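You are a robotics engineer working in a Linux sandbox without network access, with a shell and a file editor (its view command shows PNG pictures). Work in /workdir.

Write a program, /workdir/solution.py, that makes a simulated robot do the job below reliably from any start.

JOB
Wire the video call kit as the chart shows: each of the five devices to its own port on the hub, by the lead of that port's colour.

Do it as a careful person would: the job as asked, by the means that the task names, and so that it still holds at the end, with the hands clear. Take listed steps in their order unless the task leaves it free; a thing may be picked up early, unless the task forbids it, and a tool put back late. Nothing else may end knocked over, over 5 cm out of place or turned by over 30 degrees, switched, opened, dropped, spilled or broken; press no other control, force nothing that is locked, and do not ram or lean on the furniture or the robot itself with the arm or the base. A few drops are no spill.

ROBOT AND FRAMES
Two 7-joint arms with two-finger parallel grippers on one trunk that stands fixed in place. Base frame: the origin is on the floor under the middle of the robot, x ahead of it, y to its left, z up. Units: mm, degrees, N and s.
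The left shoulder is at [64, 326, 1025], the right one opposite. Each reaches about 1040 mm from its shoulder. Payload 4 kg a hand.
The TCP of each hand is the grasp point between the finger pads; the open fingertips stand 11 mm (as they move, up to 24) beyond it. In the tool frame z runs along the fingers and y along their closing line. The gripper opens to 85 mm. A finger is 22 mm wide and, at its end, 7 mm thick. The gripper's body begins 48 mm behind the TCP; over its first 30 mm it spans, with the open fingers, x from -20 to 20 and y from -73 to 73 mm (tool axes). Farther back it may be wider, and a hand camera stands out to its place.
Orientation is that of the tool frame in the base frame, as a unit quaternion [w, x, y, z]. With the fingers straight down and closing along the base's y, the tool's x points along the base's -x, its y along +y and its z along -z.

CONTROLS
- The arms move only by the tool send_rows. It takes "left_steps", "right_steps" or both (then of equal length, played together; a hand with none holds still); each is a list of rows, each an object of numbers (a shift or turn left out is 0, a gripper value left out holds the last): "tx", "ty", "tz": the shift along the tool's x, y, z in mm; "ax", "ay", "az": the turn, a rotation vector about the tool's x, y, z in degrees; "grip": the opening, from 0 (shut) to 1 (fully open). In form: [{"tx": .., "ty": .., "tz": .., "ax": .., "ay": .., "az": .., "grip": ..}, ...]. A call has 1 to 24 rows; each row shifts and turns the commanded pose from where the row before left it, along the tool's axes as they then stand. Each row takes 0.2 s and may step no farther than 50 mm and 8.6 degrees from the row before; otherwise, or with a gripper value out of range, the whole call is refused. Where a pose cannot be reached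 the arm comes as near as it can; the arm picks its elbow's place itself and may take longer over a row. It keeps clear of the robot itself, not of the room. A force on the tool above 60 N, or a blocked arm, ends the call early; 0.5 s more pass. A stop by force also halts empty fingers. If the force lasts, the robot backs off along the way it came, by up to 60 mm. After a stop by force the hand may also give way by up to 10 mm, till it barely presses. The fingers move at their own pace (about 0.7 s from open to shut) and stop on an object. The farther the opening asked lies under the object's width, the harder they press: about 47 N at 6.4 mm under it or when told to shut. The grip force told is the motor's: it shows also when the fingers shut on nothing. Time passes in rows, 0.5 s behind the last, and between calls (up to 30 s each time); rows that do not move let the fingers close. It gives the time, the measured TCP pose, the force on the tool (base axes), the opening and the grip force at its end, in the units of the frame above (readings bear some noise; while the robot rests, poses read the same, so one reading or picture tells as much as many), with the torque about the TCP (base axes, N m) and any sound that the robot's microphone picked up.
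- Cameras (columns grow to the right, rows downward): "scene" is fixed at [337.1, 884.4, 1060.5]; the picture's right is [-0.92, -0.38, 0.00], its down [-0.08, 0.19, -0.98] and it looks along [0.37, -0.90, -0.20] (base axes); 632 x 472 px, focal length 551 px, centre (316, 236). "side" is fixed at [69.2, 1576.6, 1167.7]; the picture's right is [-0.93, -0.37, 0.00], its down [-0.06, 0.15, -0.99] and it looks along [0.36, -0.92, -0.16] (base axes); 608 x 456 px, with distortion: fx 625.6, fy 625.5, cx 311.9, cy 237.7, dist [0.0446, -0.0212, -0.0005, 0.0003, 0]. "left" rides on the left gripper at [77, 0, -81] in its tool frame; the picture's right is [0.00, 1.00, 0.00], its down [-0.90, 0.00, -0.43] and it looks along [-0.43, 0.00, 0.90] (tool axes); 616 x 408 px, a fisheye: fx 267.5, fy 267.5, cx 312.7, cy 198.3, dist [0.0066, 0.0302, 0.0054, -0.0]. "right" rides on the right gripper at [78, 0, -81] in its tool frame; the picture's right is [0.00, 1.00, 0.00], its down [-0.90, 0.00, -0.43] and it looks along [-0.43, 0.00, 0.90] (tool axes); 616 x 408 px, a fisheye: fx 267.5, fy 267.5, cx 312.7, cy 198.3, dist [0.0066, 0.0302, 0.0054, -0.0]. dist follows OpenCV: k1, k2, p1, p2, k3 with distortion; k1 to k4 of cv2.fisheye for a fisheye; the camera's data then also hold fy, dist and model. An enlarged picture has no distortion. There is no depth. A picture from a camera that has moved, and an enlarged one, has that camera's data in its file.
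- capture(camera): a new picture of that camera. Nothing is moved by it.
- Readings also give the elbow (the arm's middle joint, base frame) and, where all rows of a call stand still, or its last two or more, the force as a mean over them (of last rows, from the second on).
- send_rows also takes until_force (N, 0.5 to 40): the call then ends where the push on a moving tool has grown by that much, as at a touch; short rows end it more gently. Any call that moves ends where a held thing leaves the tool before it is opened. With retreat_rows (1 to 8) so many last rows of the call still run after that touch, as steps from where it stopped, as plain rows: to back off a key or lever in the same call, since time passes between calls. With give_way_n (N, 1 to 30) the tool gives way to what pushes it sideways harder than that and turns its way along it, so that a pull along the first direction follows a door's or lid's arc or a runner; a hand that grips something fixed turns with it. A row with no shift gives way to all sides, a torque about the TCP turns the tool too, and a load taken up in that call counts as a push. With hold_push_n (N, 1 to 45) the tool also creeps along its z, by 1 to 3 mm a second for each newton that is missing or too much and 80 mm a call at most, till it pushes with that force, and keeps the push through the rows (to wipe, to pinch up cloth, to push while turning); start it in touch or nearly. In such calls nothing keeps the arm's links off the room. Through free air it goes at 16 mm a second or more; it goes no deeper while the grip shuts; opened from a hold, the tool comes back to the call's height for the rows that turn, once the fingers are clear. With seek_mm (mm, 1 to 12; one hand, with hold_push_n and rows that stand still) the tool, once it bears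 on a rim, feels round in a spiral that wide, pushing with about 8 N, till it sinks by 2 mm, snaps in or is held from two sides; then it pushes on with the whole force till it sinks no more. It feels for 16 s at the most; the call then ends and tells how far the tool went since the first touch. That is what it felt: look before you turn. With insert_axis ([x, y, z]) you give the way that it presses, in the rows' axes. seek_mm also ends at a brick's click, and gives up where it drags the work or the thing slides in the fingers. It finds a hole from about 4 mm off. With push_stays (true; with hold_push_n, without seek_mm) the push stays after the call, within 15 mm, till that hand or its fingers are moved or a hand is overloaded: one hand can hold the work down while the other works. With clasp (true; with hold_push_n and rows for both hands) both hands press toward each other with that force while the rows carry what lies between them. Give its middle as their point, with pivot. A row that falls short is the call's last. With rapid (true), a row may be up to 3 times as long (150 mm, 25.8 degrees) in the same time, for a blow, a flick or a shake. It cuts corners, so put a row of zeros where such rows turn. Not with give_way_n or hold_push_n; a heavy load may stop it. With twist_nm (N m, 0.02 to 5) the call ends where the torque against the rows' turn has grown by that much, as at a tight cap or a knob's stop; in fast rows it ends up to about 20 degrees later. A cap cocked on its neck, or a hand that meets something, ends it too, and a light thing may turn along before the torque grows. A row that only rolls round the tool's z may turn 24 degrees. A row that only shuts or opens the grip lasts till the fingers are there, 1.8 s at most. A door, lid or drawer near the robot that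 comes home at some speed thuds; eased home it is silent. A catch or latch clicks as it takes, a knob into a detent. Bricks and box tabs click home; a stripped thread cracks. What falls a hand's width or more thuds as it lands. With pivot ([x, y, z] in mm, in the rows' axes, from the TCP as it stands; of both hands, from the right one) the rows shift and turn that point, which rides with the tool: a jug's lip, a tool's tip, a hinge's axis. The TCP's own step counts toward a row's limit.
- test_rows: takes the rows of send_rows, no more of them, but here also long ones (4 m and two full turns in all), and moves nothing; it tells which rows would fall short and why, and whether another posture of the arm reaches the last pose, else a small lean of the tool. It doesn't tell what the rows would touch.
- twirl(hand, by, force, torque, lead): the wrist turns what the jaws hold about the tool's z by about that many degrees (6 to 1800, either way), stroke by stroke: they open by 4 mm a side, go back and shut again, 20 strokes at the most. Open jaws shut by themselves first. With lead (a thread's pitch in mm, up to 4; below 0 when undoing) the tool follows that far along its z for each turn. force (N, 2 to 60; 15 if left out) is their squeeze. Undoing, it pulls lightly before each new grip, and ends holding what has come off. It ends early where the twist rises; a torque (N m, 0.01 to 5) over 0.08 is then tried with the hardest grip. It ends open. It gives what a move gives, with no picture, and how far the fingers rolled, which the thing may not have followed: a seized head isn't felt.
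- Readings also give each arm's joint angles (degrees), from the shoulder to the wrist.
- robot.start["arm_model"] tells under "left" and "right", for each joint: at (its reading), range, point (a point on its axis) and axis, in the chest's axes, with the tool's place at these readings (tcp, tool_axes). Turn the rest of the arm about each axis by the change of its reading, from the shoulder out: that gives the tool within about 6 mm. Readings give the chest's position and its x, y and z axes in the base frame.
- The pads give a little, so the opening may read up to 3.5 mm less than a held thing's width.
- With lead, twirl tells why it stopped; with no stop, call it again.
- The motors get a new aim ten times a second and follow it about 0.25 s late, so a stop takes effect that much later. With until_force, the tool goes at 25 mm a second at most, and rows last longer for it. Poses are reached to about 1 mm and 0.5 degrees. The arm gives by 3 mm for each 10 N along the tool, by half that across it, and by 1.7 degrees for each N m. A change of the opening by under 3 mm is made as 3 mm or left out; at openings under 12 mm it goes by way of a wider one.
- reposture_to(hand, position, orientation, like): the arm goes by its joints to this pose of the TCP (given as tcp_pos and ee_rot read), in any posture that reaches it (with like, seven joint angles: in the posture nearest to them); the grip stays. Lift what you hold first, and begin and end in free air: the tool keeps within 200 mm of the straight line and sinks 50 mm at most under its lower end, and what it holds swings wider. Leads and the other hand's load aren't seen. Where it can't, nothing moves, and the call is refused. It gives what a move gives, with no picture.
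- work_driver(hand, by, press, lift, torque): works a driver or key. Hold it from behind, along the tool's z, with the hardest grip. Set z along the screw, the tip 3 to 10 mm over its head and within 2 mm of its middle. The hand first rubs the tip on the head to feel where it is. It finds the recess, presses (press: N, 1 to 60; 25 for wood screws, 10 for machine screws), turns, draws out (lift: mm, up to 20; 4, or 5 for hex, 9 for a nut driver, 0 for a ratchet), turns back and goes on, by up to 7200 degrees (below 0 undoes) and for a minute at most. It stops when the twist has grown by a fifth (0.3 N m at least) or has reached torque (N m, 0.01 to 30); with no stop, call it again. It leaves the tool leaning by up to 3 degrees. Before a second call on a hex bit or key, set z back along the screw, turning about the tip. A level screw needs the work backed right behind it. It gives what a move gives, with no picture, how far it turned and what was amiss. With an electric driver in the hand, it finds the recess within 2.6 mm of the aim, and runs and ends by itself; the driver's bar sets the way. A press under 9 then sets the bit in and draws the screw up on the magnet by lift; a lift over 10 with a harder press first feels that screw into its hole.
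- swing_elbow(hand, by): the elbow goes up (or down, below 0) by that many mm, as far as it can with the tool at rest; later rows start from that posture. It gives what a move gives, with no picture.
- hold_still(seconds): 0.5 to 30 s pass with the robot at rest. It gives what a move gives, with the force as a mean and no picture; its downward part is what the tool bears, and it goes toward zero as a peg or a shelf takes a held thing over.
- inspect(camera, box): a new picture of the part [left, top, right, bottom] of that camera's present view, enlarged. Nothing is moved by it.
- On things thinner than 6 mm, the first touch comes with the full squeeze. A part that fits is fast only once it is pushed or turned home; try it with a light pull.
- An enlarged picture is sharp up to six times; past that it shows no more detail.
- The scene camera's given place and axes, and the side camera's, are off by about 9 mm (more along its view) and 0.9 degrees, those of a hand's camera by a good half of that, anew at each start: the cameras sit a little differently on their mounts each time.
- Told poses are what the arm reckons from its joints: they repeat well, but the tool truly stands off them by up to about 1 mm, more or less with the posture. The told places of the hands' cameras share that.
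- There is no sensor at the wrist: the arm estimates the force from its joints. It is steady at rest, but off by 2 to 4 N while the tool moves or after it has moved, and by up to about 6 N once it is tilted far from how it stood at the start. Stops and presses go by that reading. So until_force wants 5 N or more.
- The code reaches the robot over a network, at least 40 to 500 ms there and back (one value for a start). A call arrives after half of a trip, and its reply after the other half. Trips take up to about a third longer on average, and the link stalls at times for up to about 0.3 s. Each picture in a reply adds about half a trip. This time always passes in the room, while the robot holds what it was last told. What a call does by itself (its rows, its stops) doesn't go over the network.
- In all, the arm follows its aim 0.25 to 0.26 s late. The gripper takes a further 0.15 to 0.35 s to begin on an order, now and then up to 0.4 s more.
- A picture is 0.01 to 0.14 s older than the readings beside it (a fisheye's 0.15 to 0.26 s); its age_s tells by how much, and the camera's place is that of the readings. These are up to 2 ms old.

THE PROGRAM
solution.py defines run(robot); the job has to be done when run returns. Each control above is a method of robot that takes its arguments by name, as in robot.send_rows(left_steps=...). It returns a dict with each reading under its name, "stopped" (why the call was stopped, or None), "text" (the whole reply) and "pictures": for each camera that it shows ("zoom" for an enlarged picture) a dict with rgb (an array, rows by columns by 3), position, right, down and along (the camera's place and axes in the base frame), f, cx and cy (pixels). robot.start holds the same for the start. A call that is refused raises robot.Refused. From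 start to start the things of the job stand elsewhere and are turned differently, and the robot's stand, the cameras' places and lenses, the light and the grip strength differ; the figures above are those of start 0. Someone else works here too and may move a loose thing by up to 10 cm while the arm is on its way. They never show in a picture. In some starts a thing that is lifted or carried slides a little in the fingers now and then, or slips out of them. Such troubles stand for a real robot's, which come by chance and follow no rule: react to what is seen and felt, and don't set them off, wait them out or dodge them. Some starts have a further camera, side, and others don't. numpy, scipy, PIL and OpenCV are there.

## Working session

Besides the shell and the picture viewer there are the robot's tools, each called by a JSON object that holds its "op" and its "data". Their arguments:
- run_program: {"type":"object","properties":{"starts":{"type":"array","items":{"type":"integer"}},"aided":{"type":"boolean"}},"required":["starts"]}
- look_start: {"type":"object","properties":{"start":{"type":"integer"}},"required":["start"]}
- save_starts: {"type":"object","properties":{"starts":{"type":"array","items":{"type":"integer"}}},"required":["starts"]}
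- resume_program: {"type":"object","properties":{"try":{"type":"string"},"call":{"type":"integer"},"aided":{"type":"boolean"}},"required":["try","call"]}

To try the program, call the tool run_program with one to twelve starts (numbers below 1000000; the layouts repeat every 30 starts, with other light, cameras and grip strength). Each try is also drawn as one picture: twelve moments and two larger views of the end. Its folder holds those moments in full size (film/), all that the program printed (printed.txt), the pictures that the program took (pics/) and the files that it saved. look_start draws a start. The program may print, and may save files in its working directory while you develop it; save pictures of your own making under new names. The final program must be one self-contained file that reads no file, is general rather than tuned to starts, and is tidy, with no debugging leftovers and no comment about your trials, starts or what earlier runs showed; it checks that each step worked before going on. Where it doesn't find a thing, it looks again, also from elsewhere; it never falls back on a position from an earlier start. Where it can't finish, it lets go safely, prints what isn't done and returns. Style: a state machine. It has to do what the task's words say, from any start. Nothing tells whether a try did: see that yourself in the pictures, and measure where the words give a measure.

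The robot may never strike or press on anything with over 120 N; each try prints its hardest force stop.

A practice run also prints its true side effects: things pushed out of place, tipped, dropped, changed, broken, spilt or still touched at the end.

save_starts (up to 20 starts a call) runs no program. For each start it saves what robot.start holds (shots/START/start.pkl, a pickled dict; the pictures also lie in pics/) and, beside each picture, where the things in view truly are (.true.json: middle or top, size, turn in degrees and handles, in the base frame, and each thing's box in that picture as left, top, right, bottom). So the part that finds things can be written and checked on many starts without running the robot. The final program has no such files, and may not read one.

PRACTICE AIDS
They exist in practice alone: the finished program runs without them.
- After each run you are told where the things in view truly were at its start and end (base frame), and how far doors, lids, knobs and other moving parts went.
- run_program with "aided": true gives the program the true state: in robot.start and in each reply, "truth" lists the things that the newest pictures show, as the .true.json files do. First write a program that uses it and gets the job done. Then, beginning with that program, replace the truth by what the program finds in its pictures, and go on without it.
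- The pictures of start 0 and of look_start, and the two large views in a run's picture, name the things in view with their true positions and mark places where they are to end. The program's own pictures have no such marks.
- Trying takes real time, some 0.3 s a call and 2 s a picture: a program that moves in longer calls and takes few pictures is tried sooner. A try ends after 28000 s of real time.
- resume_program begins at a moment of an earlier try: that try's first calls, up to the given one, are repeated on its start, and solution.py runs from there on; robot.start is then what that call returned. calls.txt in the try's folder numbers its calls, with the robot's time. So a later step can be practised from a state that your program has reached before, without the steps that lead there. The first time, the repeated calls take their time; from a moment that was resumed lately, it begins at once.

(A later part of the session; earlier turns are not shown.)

```bash
cd /workdir; cat src/p5_job.py
```

```text
# ---------------------------------------------------------------- the job

class State(Enum):
    FIND_KIT = auto()
    CALIBRATE = auto()
    SURVEY = auto()
    CHOOSE = auto()
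    LOOK = auto()
    GRASP = auto()
    CARRY = auto()
    AIM = auto()
    INSERT = auto()
    RELEASE = auto()
    SET_DOWN = auto()
    LET_GO = auto()
    FINISH = auto()
    DONE = auto()


TRAVEL_HEIGHT = 1040.0
MOST_MOVES = 60
SINK = 0.0
SEARCH = [(0, 0), (0, 1.5), (0, -1.5), (0, 3), (0, -3), (1.3, 0), (-1.3, 0)]


class Job:
    """Each state is a method that does one step, checks it, and returns the next state."""

    def __init__(self, robot):
        self.arms = [Arm(robot, name, robot.start) for name in ("left", "right")]
        self.sightings, self.kit, self.bare = [], None, {}
        self.scene, self.plan, self.barred = None, None, []
        self.held, self.hole = None, None
        self.moves, self.tries, self.searches, self.failures = 0, 0, 0, Counter()

    def run(self):
        state = State.FIND_KIT
        while state is not State.DONE:
            log("==", state.name); tag(state.name)  #DEV
            state = getattr(self, state.name.lower())()

    # ---- getting about

    def rise(self, arm):
        position, axes = arm.aim
        if position[2] < TRAVEL_HEIGHT - 60:
            clear = position - 90 * axes[:, 2]
            arm.move((clear, axes), (np.array([min(clear[0], 600), clear[1], TRAVEL_HEIGHT]), axes))

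    def park(self, arm):
        position = np.array([450.0, 480 * arm.side, TRAVEL_HEIGHT])
        if np.linalg.norm(arm.aim[0] - position) > 20:
            self.rise(arm)
            arm.jump(position, tool_axes(0, 15), arm.side < 0) or arm.jump(position, tool_axes(0, 15))

    def take_turn(self, arm):
        """Only one arm is over the table at a time."""
        self.park(next(other for other in self.arms if other is not arm))

    def look_at(self, arm, points):
        """A picture of these points, with its colours told apart."""
        view = arm.look(points)
        return view and paint(view, self.bare[arm])

    # ---- the kit

    def sight(self, arm, target, half, axes, distance, pitch=0.0):
        self.take_turn(arm)
        if arm.jump(arm.facing(target, axes, distance, pitch), axes, arm.side < 0):
            told = arm.zoom(target + grid([0], [-half, 0, half], [-45, 45]))
            self.sightings += find_frames(arm, told, target) if told else []

    def find_kit(self):
        """Look along the table for the ten ports, and again from elsewhere while one is missing."""
        self.park(self.arms[1])
        passes = [(700, 30, 0), (700, 45, 120), (780, 15, 0), (620, 30, 120), (780, 45, 60)]
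        for x, tilt, offset in passes:
            for y in np.arange(640, -600, -220) - offset:
                target = self.kit.spot(0, y, PORT_HEIGHT) if self.kit else np.array([x, y, 780.0])
                self.sight(self.arms[int(y < 60)], target, 150, tool_axes(0, tilt), 350)
            if len(self.sightings) > 3:
                self.kit = Kit(self.arms, self.sightings)
                if self.kit.complete:
                    return State.CALIBRATE
        self.kit = None
        return State.FINISH

    def calibrate(self):
        """See the hub from many sides, and the fingers, to learn how each camera sits."""
        ys = np.array([port.place[1] for port in self.kit.ports])
        pads = []
        for arm in self.arms[::-1]:
            hub = self.kit.spot(0, np.median(ys) + 20 * arm.side, PORT_HEIGHT)
            for yaw, tilt, lean, distance, pitch in ((0, 30, 0, 520, 0), (0, 10, -30, 280, 0),
                                                     (-40, 30, 0, 280, 0), (40, 30, 0, 280, 0),
                                                     (0, 15, 20, 280, 0), (0, 20, 0, 210, 15)):
                axes = tool_axes(yaw, tilt, lean * arm.side)
                self.sight(arm, hub, min(115, 0.35 * distance), axes, distance, pitch)
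            self.rise(arm)
            arm.grip(FULL_OPENING)
            if arm.jump(self.kit.spot(150, hub[1] + 300 * arm.side, 260), tool_axes(), arm.side < 0):
                position, axes = arm.pose
                pads.append((arm, arm.pose, arm.opening,
                             arm.zoom(position + grid([11], [-58, 58], [-40, 35]) @ axes.T)))
            arm.grip(40)
        Kit(self.arms, self.sightings)
        self.kit = Kit(self.arms, self.sightings, [mark for pad in pads for mark in find_pads(*pad)])
        dump("kit", dict(ports=[(p.colour, p.place) for p in self.kit.ports], axes=self.kit.axes))  #DEV
        return State.SURVEY if self.kit.complete else State.FINISH

    # ---- choosing

    def survey(self):
        """Picture the table from above and find the loose plugs."""
        kit, views = self.kit, []
        first, last = kit.ports[0].place[1], kit.ports[-1].place[1]
        stops = list(enumerate(np.linspace(first + 15, last + 60, 4)))
        if np.linalg.norm(self.arms[0].aim[0][:2] - [450, 480]) > 20:
            stops.reverse()
        for number, y in stops:
            arm, axes = self.arms[number < 2], tool_axes(0, 5)
            self.take_turn(arm)
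            self.rise(arm)
            eye = kit.spot(195 - 70 * ((number + self.searches) % 2), y + 25 * (self.searches % 3), 360)
            if not arm.jump(eye - arm.camera(np.zeros(3), axes).position, axes):
                continue
            for side in (-1, 1):
                view = arm.look(np.array([kit.spot(gap, y + side * way)
                                          for gap, way in product((-15, 125, 265), (-15, 290))]))
                bare = table_colour(view, kit.spot(0, y) + grid(np.arange(-210, -15, 7), np.arange(-300, 300, 7), [0]))
                if bare is not None:
                    self.bare[arm] = bare
                if arm in self.bare:
                    views.append(paint(view, self.bare[arm]))
        low, high = kit.spot(260, first - 200)[:2], kit.spot(0, last + 260)[:2]
        plugs = []
        for colour in COLOURS:
            seated = [kit.seat(port) for port in kit.pair(colour) if port.wired]
            if len(seated) < 2:
                found = find_plugs(views, colour, low, high, kit.table, seated)
                plugs += [plug for plug in found if kit.gap(plug.position) > 0][:2 - len(seated)]
        for plug in plugs: log("plug", plug.colour, plug.shape.kind, plug.position, "yaw %.0f pitch %.0f score %.2f" % (plug.yaw, plug.pitch, plug.score))  #DEV
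        dump("scene", dict(plugs=[(tuple(p.shape), p.position, p.axes, p.score) for p in plugs], wired=[p.wired for p in kit.ports]))  #DEV
        self.scene, self.barred = Scene(kit, views, plugs), []
        return State.CHOOSE

    def choose(self):
        if all(port.wired for port in self.kit.ports) or self.moves >= MOST_MOVES:
            return State.FINISH
        if max(arm.readings["time"] for arm in self.arms) > 2600: return State.FINISH  #DEV
        options = Planner(self.scene, self.arms, self.barred).plans(self.failures)
        for p in options[:4]: log("plan", p.kind, p.arm.name[0], p.plug.colour, p.plug.shape.kind, p.plug.position[:2].round(), "->", p.port and round(p.port.place[1]), [np.round(a[:2]) if np.ndim(a) else round(a) for a in p.route.args if isinstance(a, (np.ndarray, int, float))], "grip %.1f" % p.grip.cost, "cost %.1f" % p.cost)  #DEV
        if not options:
            self.searches += 1
            return State.SURVEY if self.searches < 3 else State.FINISH
        self.plan = options[0]
        self.moves += 1
        return State.LOOK

    def give_up(self):
        """Count this move as failed, so that the planner turns to others in time."""
        self.failures[self.plan.plug.colour, self.plan.kind] += 1
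        return State.SURVEY

    # ---- taking a plug

    def look(self):
        """Look closely at the chosen plug from two places, and plan the grip anew."""
        _, _, arm, flipped, plug, grip, route, _ = self.plan
        self.take_turn(arm)
        self.rise(arm)
        above = grip.position - 110 * grip.axes[:, 2]
        aside = above + 50 * Z - 80 * self.kit.inward
        if not arm.jump(aside + 100 * Z, grip.axes, flipped):
            self.barred.append(plug.position)
            return State.CHOOSE
        views = []
        for position in (aside, above):
            arm.move((position, grip.axes), opening=grip.opening)
            views.append(self.look_at(arm, plug.position + grid([-55, 55], [-55, 55], [0])))
        seen = self.close_look(plug, views) if all(views) else None
        if seen is None:
            return self.give_up()
        if seen.shape != plug.shape:
            self.scene.plugs[self.scene.plugs.index(plug)] = seen
            return State.CHOOSE
        way = first_reachable(arm, Scene(self.kit, views, self.scene.plugs).grips(seen), route, [flipped])
        if way is None or way[0].cost > BLOCKED + 15 * self.failures[plug.colour, "pull"] + 30 * self.searches:
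            log("barred", way and way[0].cost)  #DEV
            self.barred.append(plug.position)
            return State.CHOOSE
        self.plan = self.plan._replace(plug=seen, grip=way[0])
        log("grip", way[0].opening, way[0].held.position, "tilt %.0f lean %.0f" % tuple(np.degrees(np.arcsin(way[0].held.axes[2, :2]))), "cost %.1f" % way[0].cost)  #DEV
        return State.GRASP

    def close_look(self, plug, views):
        """The plug or piece of cord as these close pictures show it; None if it isn't there."""
        if plug.shape.kind == "cord":
            seen = cord_at(views, plug.colour, plug.position)
            return seen and seen.nudged(np.array([0, 0, 0, 0, 0, 180 * (seen.axes[:, 0] @ plug.axes[:, 0] < 0)]))
        fits = [Plug(shape, plug.position, plug.axes).fit(views, (10, 10, 6, 10, 10, 20))
                for shape in lying(plug.colour)]
        seen = max(fits, key=likelihood)
        log("close", seen.shape.kind, seen.position, "yaw %.1f pitch %.1f roll %.1f" % (seen.yaw, seen.pitch, np.degrees(np.arcsin(seen.axes[2, 1]))), [np.round(f.scores, 2).tolist() for f in fits])  #DEV
        if seen.score < 0.5:
            return None
        level = self.kit.table + seen.shape.height / 2
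        if abs(seen.position[2] - level) < 2.2 and abs(seen.pitch) < 5:
            flat = Plug(seen.shape, np.array([*seen.position[:2], level]), turn(seen.yaw * Z))
            flat = flat.fit(views, (3, 3, 0.05, 0.2, 0.1, 5), (2, 1.5))
            return flat if flat.score > seen.score - 0.15 else seen
        return seen

    def grasp(self):
        """Feel down to the table, shut the fingers, and check by width and by sight."""
        arm, plug, grip = self.plan.arm, self.plan.plug, self.plan.grip
        down = grip.axes[:, 2]
        arm.move((grip.position - 70 * down, grip.axes), opening=grip.opening)
        arm.move((grip.position - 22 * down, grip.axes), step=15)
        on_table = lowest_tip(grip.position, grip.axes, grip.opening) < self.kit.table + 0.5
        touched = not arm.move((grip.position + 7 * on_table * down, grip.axes), step=2.5, until_force=6)
        short = (grip.position - arm.pose[0]) @ down
        log("touch", touched, "short %.1f" % short)  #DEV
        if short < 6:
            felt = lowest_tip(*arm.pose, grip.opening) - self.kit.table
            if touched and abs(felt) < 2.2 and abs(plug.pitch) < 0.5:
                plug = Plug(plug.shape, plug.position + (felt + SINK) * Z, plug.axes)
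            arm.move((arm.aim[0] - touched * down, grip.axes))
            width = arm.grip(0)
            self.held = squared(plug.held(*arm.pose))
            if self.check_grip(width):
                self.tries = 0
                return State.CARRY
            arm.grip(grip.opening)
        arm.shift(-60 * down, step=15)
        return self.give_up()

    def check_grip(self, width):
        held = self.held
        log("width", width)  #DEV
        if held.shape.kind == "cord":
            return 0.5 < width < CORD + 1.5
        shape = min(lying(held.colour), key=lambda shape: abs(width - shape.width))
        if not -1.5 < width - shape.width < 1.8:
            return False
        self.held = Plug(shape, held.position + (shape.height - held.shape.height) / 2 * held.axes[:, 2], held.axes)
        seen, _ = self.see_held((5, 3, 0.2, 4, 0.3, 3))
        self.held = seen or self.held
        return seen is not None

    def see_held(self, spread):
        """The plug as seen between the fingers (None if it isn't there), and the picture."""
        arm = self.plan.arm
        position, axes = arm.pose
        expected = self.held.carried(position, axes)
        view = self.look_at(arm, expected.at(grid([-32, 36 + standoff(self.held)], [-20, 20], [-8, 8])))
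        view.blind = [view.silhouette(position + grid([-11, 11], side * (arm.opening / 2 + np.array([-0.5, 7])),
                                                      [-14, TIP]) @ axes.T) for side in (-1, 1)]
        seen = expected.fit([view], spread, (3, 2, 1.5, 1.5))
        slid = expected.fit([view], (6, 3, 4, 6, 15, 4))
        for name, p in (("held", seen), ("wide", slid)): log(name, p.colour, np.round(np.r_[(p.position - expected.position) @ expected.axes, turn_between(expected.axes, p.axes)], 1).tolist(), "tip", ((p.tip - expected.tip) @ expected.axes).round(1), "score %.2f" % p.score, "w", arm.opening)  #DEV
        dump("held", dict(shape=tuple(seen.shape), position=expected.position, axes=expected.axes))  #DEV
        if slid.score > seen.score + 0.1:
            seen = slid
        return seen.held(position, axes) if seen.score > 0.5 else None, view

    def holding(self):
        return self.plan.arm.opening > max(self.held.shape.width - 3.5, 0.5)

    def carry(self):
        """Follow the route up to its last leg; the first is guarded, as a cord may catch."""
        plan, arm = self.plan, self.plan.arm
        if self.held.shape != plan.plug.shape:
            return State.SET_DOWN
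        for number, leg in enumerate(plan.route(plan.grip._replace(held=self.held))[:-1]):
            arrived = arm.move(*leg, step=14, **({} if number else {"until_force": 16}))
            if not self.holding():
                log("LOST")  #DEV
                arm.grip(40)
                return self.give_up()
            if not arrived or not arm.arrived():
                log("STOPPED", arm.readings["stopped"])  #DEV
                return State.SET_DOWN
        return State.AIM if plan.port else State.LET_GO

    # ---- plugging in

    def aim(self):
        """Before the port, find both the plug and the hole in one picture."""
        arm, port = self.plan.arm, self.plan.port
        arm.move(before(self.kit, port.place, self.held, standoff(self.held)), step=10)
        seen, view = self.see_held((3, 3, 0.3, 4, 0.7, 3))
        if seen is None:
            return State.SET_DOWN
        if self.tries == 0 or np.linalg.norm(seen.tip - self.held.tip) > 1.2:
            self.held = seen
        hole = find_hole(view, port)
        log("hole", port.colour, None if hole is None else np.round(hole - port.place, 2).tolist())  #DEV
        self.hole = port.place if hole is None else hole
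        return State.INSERT

    def depth(self):
        return -self.kit.gap(self.held.carried(*self.plan.arm.pose).tip)

    def insert(self):
        """Touch lightly; only a nose that has entered is pushed on, until it snaps home."""
        arm, inward, nose = self.plan.arm, self.kit.inward, self.held.shape.nose
        target = self.hole + [0, *SEARCH[self.tries]]
        arm.move(before(self.kit, target, self.held, 5), step=10)
        arm.shift(target - 5 * inward - self.held.carried(*arm.pose).tip)
        for least, force, beyond in ((-99, 9, 4), (2.0, 18, 10), (4.0, 40, 28)):
            if self.depth() > least:
                arm.shift((nose + beyond - self.depth()) * inward, step=1.5 if force < 40 else 2.5, until_force=force)
                log("PUSH", self.held.colour, self.tries, force, "depth %.1f" % self.depth(), arm.heard or "-", "off", np.round(self.held.carried(*arm.pose).tip - self.hole, 1)[1:], arm.force)  #DEV
                if arm.heard and self.depth() > nose - 3:
                    return State.RELEASE
        arm.shift(-(self.depth() + 6) * inward, step=4)
        if not self.holding():
            return self.give_up()
        self.tries += 1
        return State.AIM if self.tries < len(SEARCH) else State.SET_DOWN

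    def release(self):
        """Let go, draw back, and see that the plug sits against the face."""
        arm, port = self.plan.arm, self.plan.port
        arm.move(arm.pose)
        arm.grip(self.held.shape.width + 9)
        arm.shift(-60 * arm.aim[1][:, 2], step=12)
        seat = self.kit.seat(port)
        view = self.look_at(arm, seat.at(grid([-35, 25], [-25, 25], [-12, 12])))
        view.blind = [view.silhouette(port.place + CORNERS @ self.kit.axes.T)]
        seen = seat.fit([view], (5, 2, 0.1, 0.3, 0.2, 0.3))
        log("SEAT", port.colour, np.round(seen.position - seat.position, 2).tolist(), "score %.2f" % seen.score)  #DEV
        port.wired = seen.score > 0.4
        self.searches = 0
        for kind in ("wire", "move", "pull"):
            del self.failures[port.colour, kind]
        return State.SURVEY

    # ---- putting down

    def set_down(self):
        """Take the held plug to a clear spot instead of where it was to go."""
        plan, arm = self.plan, self.plan.arm
        if not self.holding():
            return self.give_up()
        position, axes = arm.aim
        here = Grip(position + (60 if position[2] > self.kit.table + 100 else 0) * axes[:, 2], axes, 0, self.held, 0)
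        now = Plug(self.held.shape, self.held.carried(position, axes).position, plan.plug.axes)
        free = [port for port in self.kit.pair(now.colour) if not port.wired]
        routes = Planner(self.scene, self.arms, []).layings(now, self.held, free, self.failures[now.colour, "move"])
        for _, route in routes:
            if first_reachable(arm, [here], route, [arm.flipped]):
                log("lay", route.args)  #DEV
                arm.move(*route(here)[0], step=14, until_force=25)
                break
        return State.LET_GO

    def let_go(self):
        """Feel down till the table bears the plug, open, and draw back."""
        arm = self.plan.arm
        height = self.held.carried(*arm.pose).position[2] - self.kit.table
        arm.shift(-(height + 4) * Z, step=3, until_force=6)
        arm.shift(Z)
        arm.grip(self.held.shape.width + 10)
        arm.shift(-60 * arm.aim[1][:, 2], step=12)
        return self.give_up()

    def finish(self):
        for arm in self.arms:
            self.park(arm)
        if self.kit is None:
            print("Not done: the ten ports were not found, so nothing is wired.")
        for colour in COLOURS if self.kit else ():
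            missing = sum(not port.wired for port in self.kit.pair(colour))
            if missing:
                print(f"Not done: {missing} of the {colour} lead's plugs are not in their ports.")
        return State.DONE


def run(robot):
    Job(robot).run()
```

```bash
cd /workdir; cat src/p4_plan.py
```

```text
# ---------------------------------------------------------------- grips and clear spots

Grip = namedtuple("Grip", "position axes opening held cost")
BLOCKED = 30.0      # the cost from which on a grip is likely to catch another cord
ARCH = 150.0        # how far a wired cord bows out beyond its plugs


def in_gripper(points, opening, margin):
    """Which of these points of the tool frame lie within the outline of the hand and its camera."""
    x, y, z = points.T
    depths = [-200, -100, -80, -64, -40, -17, 11, TIP]
    half = opening / 2
    thick = np.interp(z, depths, [45, 45, 38, 20, 20, 19, 14, 11])
    wide = np.interp(z, depths, [45, 50, 62, 62 + half / 3, half + 42, half + 30, half + 14, half + 7.5])
    hand = (np.abs(x) < thick + margin) & (np.abs(y) < wide + margin) & (z < TIP)
    return hand | ((x > 0) & (x < 102 + margin) & (np.abs(y) < 25 + margin) & (z < -56 + margin))


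def lowest_tip(position, axes, opening):
    return (position + grid([-11, 11], [-1, 1], [TIP]) * [1, opening / 2 + 7.5, 1] @ axes.T)[:, 2].min()


def squared(held):
    """The held plug as the closing pads leave it: midway between them and in line with them."""
    nose = unit(held.axes[:, 0] * [1, 0, 1])
    swing = Rotation.from_rotvec(np.cross(held.axes[:, 0], nose)).as_matrix()
    return Plug(held.shape, held.position * [1, 0, 1], swing @ held.axes)


class Scene:
    """The kit and the loose plugs, with the pictures that show the cords."""

    def __init__(self, kit, views, plugs):
        self.kit, self.views, self.plugs = kit, views, plugs

    def fronts(self, place):
        """Points on the kit's fronts, and on the plugs in them, near this place."""
        kit = self.kit
        ys = np.arange(kit.ports[0].place[1] - 75, kit.ports[-1].place[1] + 60, 8)
        feet = np.array([kit.spot(0, y) for y in ys if abs(y - place[1]) < 220]).reshape(-1, 3)
        points = [feet + height * Z for height in np.arange(6, KIT_HEIGHT, 6)] + [feet - 7 * kit.inward]
        return np.concatenate(points + [self.body(kit.seat(port)) for port in kit.ports if port.wired])

    @staticmethod
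    def body(plug):
        size = [1, plug.shape.width, plug.shape.height]
        return plug.at(grid(np.arange(-20, 21, 5), [-0.5, 0.5], [-0.3, 0.5]) * size)

    def cords(self, plug):
        """Points on other leads near this plug: those that lie on the table, and raised ones."""
        views = [view for view in self.views if view.sees(plug.position)]
        colours = [colour for colour in COLOURS if colour != plug.colour]
        nose = plug.at(grid([BODY / 2 - 1, BODY / 2 + plug.shape.nose + 2], [-8, 8], [-6, 6]))

        def on_leads(points):
            found = covered(views, points, [colour for colour in colours if colour != "white"])
            pale = np.flatnonzero(covered(views, points, ["white"])) if "white" in colours else []
            if len(pale):    # bare metal looks much like the white lead
                found[pale] |= ~np.any([v.within(v.silhouette(nose), points[pale]) for v in views], 0)
            return found

        level = self.kit.table + CORD / 2
        around = grid(np.arange(-30, 21, 2), np.arange(-40, 41, 2), [0]) @ turn(plug.yaw * Z).T
        low = around + [*plug.position[:2], level]
        high = np.concatenate([low + height * Z for height in range(6, 50, 6)])
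        high = high[on_leads(high)]
        if len(high):
            eye = views[0].position
            high = high[~on_leads(eye + (high - eye) * ((level - eye[2]) / (high[:, 2:] - eye[2])))]
        return low[on_leads(low)], high

    def grips(self, plug):
        """The ways to take a plug or cord by its sides without striking anything, the best first."""
        shape = plug.shape
        solids = np.concatenate([self.fronts(plug.position)] + [
            self.body(other) for other in self.plugs if np.linalg.norm(other.position - plug.position) > 10])
        solids = solids[np.linalg.norm(solids - plug.position, axis=1) < 190]
        low, high = self.cords(plug)
        floor = max(self.kit.table, plug.position[2] - shape.height / 2 - 3)
        grips = []
        for cost, axes, back, opening in stances(plug):
            position = plug.at(-back * X) - TIP * axes[:, 2]
            position += axes[:, 2] * (floor - lowest_tip(position, axes, opening)) / axes[2, 2]
            if in_gripper((solids - position) @ axes, opening, 2.5).any():
                continue
            x, y, _ = np.abs((low - position) @ axes).T
            pinched = (x < 13) & (y < opening / 2 - 1) & (y > shape.width / 2 + 1)
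            trodden = (x < 13) & (y < opening / 2 + 9)
            cost += 2 * pinched.sum() + (2 if shape.kind == "cord" else 0.15) * trodden.sum()
            raised = (high - position) @ axes
            raised = np.abs(raised[in_gripper(raised, opening, 1)])
            cost += 0.1 * len(raised) + 2 * (raised[:, 1] < opening / 2).sum()
            grips.append(Grip(position, axes, opening, squared(plug.held(position, axes)), cost))
        return sorted(grips, key=lambda grip: grip.cost)

    def clutter(self, spot, colour):
        """The share of the table round this spot that isn't seen bare, this lead apart."""
        points = spot + grid(np.arange(-40, 41, 4), np.arange(-52, 53, 4), [0])
        seen = np.array([view.sees(points, 2) for view in self.views])
        bare = np.array([sum(view.sample(view.maps[name], points[None])[0] for name in ("table", colour))
                         for view in self.views]) > 0.5
        near = np.exp(-0.5 * (np.linalg.norm(points - spot, axis=1) / 30) ** 2)
        return 1 - float(np.average((bare & seen).sum(0) / np.maximum(seen.sum(0), 1), weights=near))

    def clear_spots(self, colour, ys, goal):
        """Spots along the middle of the free table with their costs, the best first."""
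        spots = [(abs(y - goal) / 40 + abs(gap - 120) / 20, self.kit.spot(gap, y))
                 for gap, y in product((85, 105, 125, 145), ys)]
        return sorted(((cost + 100 * self.clutter(spot, colour), spot) for cost, spot in spots),
                      key=lambda entry: entry[0])

    def pinches(self, colour):
        """Pieces of this lead's cord that lie by themselves on the table."""
        kit = self.kit
        ys = np.arange(kit.ports[0].place[1] - 150, kit.ports[-1].place[1] + 200, 3)
        points = kit.spot(0, 0, CORD / 2) + grid(np.arange(-215, -10, 3), ys, [0]) @ kit.axes.T
        tried, pieces = [], []
        for point in points[covered(self.views, points, [colour])]:
            if all(np.linalg.norm(point - other) > 18 for other in tried):
                tried.append(point)
                pieces.append(cord_at(self.views, colour, point))
        return [piece for piece in pieces if piece]

    def cover(self, colour, usable):
        """How likely this lead, once wired, leaves another with no plug free to be taken."""
        first, second = (port.place[1] for port in self.kit.pair(colour))
        arch = np.array([self.kit.spot(BODY + RELIEF + ARCH * np.sin(a),
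                                       (first + second + np.cos(a) * (first - second)) / 2)
                         for a in np.linspace(0, np.pi, 40)])
        risk = 0.0
        for other in set(COLOURS) - {colour}:
            gaps = [np.linalg.norm(arch - plug.position, axis=1).min()
                    for plug in usable if plug.colour == other]
            risk += np.exp(-0.5 * (max(gaps) / 50) ** 2) if gaps else 0
        return risk


def stances(plug):
    """How the hand may stand to a plug or cord: cost, axes, how far back on it, and opening."""
    if plug.shape.kind == "cord":
        for yaw, lean in product((0, 180), (0, 7, -7)):
            yield abs(lean) / 2, tool_axes(plug.yaw + yaw, 0, lean), 0, 16
        return
    square = plug.shape.kind != "round"
    roll = np.clip(np.degrees(np.arcsin(plug.axes[2, 1])), -20, 20) * square
    for tilt, lean, back, (spare, twist) in product((15, 8, 25, 33), (0, 7, -7, 14, -14), (2, 6, 10),
                                                    ((12, 0), (5, 0), (12, 15), (12, -15))):
        cost = ((tilt - 13) ** 2 / 35 + (back - 2) ** 2 / 12 + 3 * (spare < 12) + abs(twist) / 3
                + (lean / 7) ** 2 * (4 if square else 1))
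        yield cost, tool_axes(plug.yaw + twist, tilt + plug.pitch, lean + roll), back, plug.shape.width + spare


# ---------------------------------------------------------------- routes
# A route is a list of legs, each a list of tool poses, from a grip on. The last leg ends in touch.

def placing(held, position, axes):
    """The tool's pose that puts the held thing at this pose."""
    tool = axes @ held.axes.T
    return position - tool @ held.position, tool


def before(kit, place, held, standoff):
    """The tool's pose that holds the plug straight before this place, so far off."""
    if held.shape.kind == "round":
        side = unit(np.cross(-Z, held.axes[:, 0]))
        held = Plug(held.shape, held.position, np.array([held.axes[:, 0], side, np.cross(held.axes[:, 0], side)]).T)
    return placing(held, place - (standoff + BODY / 2 + held.shape.nose) * kit.inward, kit.axes)


def standoff(held):
    """From how far off the camera sees the port's frame clear of the held plug's body."""
    tilt = np.degrees(np.arcsin(held.axes[2, 0]))
    return max(32, 20 * np.tan(np.radians(min(tilt + 43, 77))) - held.shape.nose)


def lifted(grip):
    return grip.position - 90 * grip.axes[:, 2], grip.axes


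def to_port(kit, port, landing, grip):
    """With a landing, the whole lead is lifted clear of the others and its free plug laid there."""
    position, axes = before(kit, port.place, grip.held, standoff(grip.held))
    arrival = [(position - 15 * kit.inward + 50 * Z, axes), (position, axes)]
    push = [before(kit, port.place, grip.held, -30)]
    if landing is None:
        return [[lifted(grip), *arrival], push]
    upright = kit.axes @ tool_axes(0, 70)
    touch = landing + (kit.cord(port.colour) + 50) * Z + 25 * kit.inward - upright @ grip.held.position
    top = touch + 60 * Z
    onward = unit((arrival[0][0] - touch) * [1, 1, 0])
    return [[lifted(grip), (np.array([top[0], grip.position[1], top[2]]), upright)],
            [(top, upright), (touch, upright), (touch + 110 * (onward - Z), upright), *arrival], push]


def to_spot(spot, yaw, roll, grip):
    """Lay the plug on the table; rolled over far enough, it topples onto its broad side."""
    height = grip.held.shape.height / 2 + 8 * (roll != 0)
    position, axes = placing(grip.held, spot + height * Z, turn(yaw * Z) @ turn(roll * X))
    return [[lifted(grip), (position + 85 * Z, axes), (position + 20 * Z, axes)], [(position - 10 * Z, axes)]]


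def by_cord(spot, ahead, length, grip):
    """Draw a plug to the spot by its cord, which is held so far from it; it lies that way ahead."""
    along = grip.axes @ grip.held.axes[:, 0]
    axes = turn(wrap(heading(ahead) - heading(along)) * Z) @ grip.axes
    position = spot - (length + 10) * ahead - axes @ grip.held.position
    height = min(length + 45, 110) * Z
    return [[(grip.position + height, grip.axes), (position + 60 * ahead + height, axes),
             (position + 25 * Z, axes)], [(position - 4 * Z, axes)]]


def first_reachable(arm, grips, route, wrists=None):
    """The first of these grips that the arm can carry through, with the wrist's way; or None."""
    tried = set()
    for grip in grips:
        if grip.axes.tobytes() not in tried:
            tried.add(grip.axes.tobytes())
            poses = [(grip.position, grip.axes), *sum(route(grip), [])]
            for flipped in wrists or (arm.side < 0, arm.side > 0):
                if arm.can_follow(poses, flipped):
                    return grip, flipped
    return None


# ---------------------------------------------------------------- choosing the next move

Plan = namedtuple("Plan", "cost kind arm flipped plug grip route port")


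class Planner:
    """Lists the moves that are possible: wiring a plug, or making one fit to be wired."""

    def __init__(self, scene, arms, barred):
        self.scene, self.kit, self.arms, self.barred = scene, scene.kit, arms, barred
        self.grips = {plug: [] if self.is_barred(plug) else scene.grips(plug) for plug in scene.plugs}
        self.usable = [plug for plug, grips in self.grips.items() if grips and grips[0].cost < BLOCKED]

    def is_barred(self, plug):
        return any(np.linalg.norm(plug.position - place) < 10 for place in self.barred)

    def plans(self, failures):
        found = []
        for colour in COLOURS:
            free = [port for port in self.kit.pair(colour) if not port.wired]
            lead = [plug for plug in self.scene.plugs if plug.colour == colour]
            if not free:
                continue
            plans = [plan for port in free for plan in self.wirings(lead, port)]
            if failures[colour, "wire"] > 1 or not any(plan.grip.cost < BLOCKED / 2 for plan in plans):
                plans += [*self.moves(lead, free, failures[colour, "move"]), *self.pulls(lead, free)]
            urgency = 30 * self.scene.cover(colour, self.usable) if len(free) == 2 else -30
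            found += [plan._replace(cost=plan.cost + urgency + 8 * failures[colour, plan.kind]) for plan in plans]
        return sorted(found, key=lambda plan: plan.cost)

    def best(self, kind, plug, grips, routes, port=None):
        """For each arm, the plan by the first of these routes (cost, route) that it can follow."""
        for arm in self.arms:
            for cost, route in routes:
                way = first_reachable(arm, grips, route)
                if way:
                    strain = 6 * ramp(arm.spare_reach(*route(way[0])[-1][-1]), 150, 30)
                    yield Plan(cost + way[0].cost + strain, kind, arm, way[1], plug, way[0], route, port)
                    break

    def serves(self, spot, port):
        """Whether one arm reaches both this spot and the port."""
        return any(arm.spare_reach(port.place, tool_axes(0, 25)) > 40
                   and arm.spare_reach(spot + TIP * Z, tool_axes(0, 0)) > 70 for arm in self.arms)

    def wirings(self, lead, port):
        kit, mate = self.kit, self.kit.mate(port)
        direct, relays = partial(to_port, kit, port, None), []
        if not mate.wired:
            here, there = port.place[1], mate.place[1]
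            ys = here + np.sign(there - here) * np.arange(60, kit.cord(port.colour) - 100, 25)
            relays = [(cost + 10, partial(to_port, kit, port, spot))
                      for cost, spot in self.scene.clear_spots(port.colour, ys, there) if self.serves(spot, mate)]
        for plug in lead:
            if plug.shape.kind == "on side":
                continue
            routes = [(0, direct)] if mate.wired else [
                (self.grips[other][0].cost, direct) for other in lead if self.can_stay(other, plug, port)]
            yield from self.best("wire", plug, self.grips[plug], routes + relays[:12], port)

    def can_stay(self, other, plug, port):
        """Whether the other plug can lie where it is meanwhile, and the cord ends without a loop."""
        kit, mate = self.kit, self.kit.mate(port)
        on_left = (plug.position - other.position) @ plug.axes[:, 1] > 0
        return (other is not plug and other in self.usable and on_left == (port.place[1] > mate.place[1])
                and np.linalg.norm(other.position - port.place) < kit.cord(port.colour) - 90
                and np.linalg.norm((other.position - port.place + 50 * kit.inward)[:2]) > 60
                and any(first_reachable(arm, self.grips[other], partial(to_port, kit, mate, None))
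                        for arm in self.arms))

    def better_spots(self, free, y):
        """Clear spots about y for a loose plug of this lead, toward its ports and within its cord."""
        kit, colour = self.kit, free[0].colour
        goal = np.mean([port.place[1] for port in free])
        spots = self.scene.clear_spots(colour, y + np.arange(-200, 201, 25), goal)
        if len(free) == 1:
            spots = [(cost + 15 * (not self.serves(spot, free[0])), spot) for cost, spot in spots
                     if np.linalg.norm(spot - kit.mate(free[0]).place) < kit.cord(colour) - 80]
        return sorted(spots, key=lambda entry: entry[0])

    def layings(self, plug, held, free, attempt):
        """Routes that lay this plug on a clear spot, broad side down, with their costs."""
        rolls = [0] if held.shape.kind != "on side" else [52, -52] if attempt % 2 else [-52, 52]
        routes = []
        for (cost, spot), yaw, roll in product(self.better_spots(free, plug.position[1])[:8],
                                               range(-90, 91, 30), rolls):
            position, axes = placing(held, spot + 8 * Z, turn(yaw * Z) @ turn(roll * X))
            if not in_gripper((self.scene.fronts(spot) - position) @ axes, 35, 10).any():
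                cost += abs(wrap(yaw - plug.yaw)) / 15 + 10 * (roll != rolls[0])
                routes.append((cost, partial(to_spot, spot, yaw, roll)))
        return sorted(routes, key=lambda entry: entry[0])[:20]

    def moves(self, lead, free, attempt):
        for plug in lead:
            if plug in self.usable:
                grips = self.grips[plug][:30]
                routes = self.layings(plug, grips[0].held, free, attempt)
                yield from self.best("move", plug, grips, [(cost + 25, route) for cost, route in routes])

    def pulls(self, lead, free):
        """Ways to draw a plug that can't be taken, or wasn't found, into the open by its cord."""
        kit, colour = self.kit, free[0].colour
        anchor = kit.mate(free[0]).place if len(free) == 1 else None
        pieces = []
        for piece in self.scene.pinches(colour):
            if lead:
                way = min((plug.position - piece.position for plug in lead), key=np.linalg.norm)
            elif anchor is not None:
                way = piece.position - anchor
                way = unit(way) * max(kit.cord(colour) - np.linalg.norm(way), 60)
            else:
                way = 100 * piece.axes[:, 0]
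            if np.linalg.norm(way) > 40 and not self.is_barred(piece):
                pieces.append((np.linalg.norm(way), piece, np.sign(way @ piece.axes[:, 0])))
        count = 0
        for length, piece, sense in sorted(pieces, key=lambda entry: entry[0]):
            piece = piece.nudged(np.array([0, 0, 0, 0, 0, 180 * (sense < 0)]))
            grips = [grip for grip in self.scene.grips(piece) if grip.cost < BLOCKED / 2]
            if not grips:
                continue
            routes = []
            for cost, spot in self.better_spots(free, piece.position[1])[:8]:
                side = piece.axes[1, 0] if anchor is None else spot[1] - anchor[1]
                ahead = np.sign(side) * kit.axes[:, 1]
                routes.append((cost + 25 + length / 15, partial(by_cord, spot, ahead, length)))
            yield from self.best("pull", piece, grips, routes)
            count += 1
            if count == 3:
                return
```

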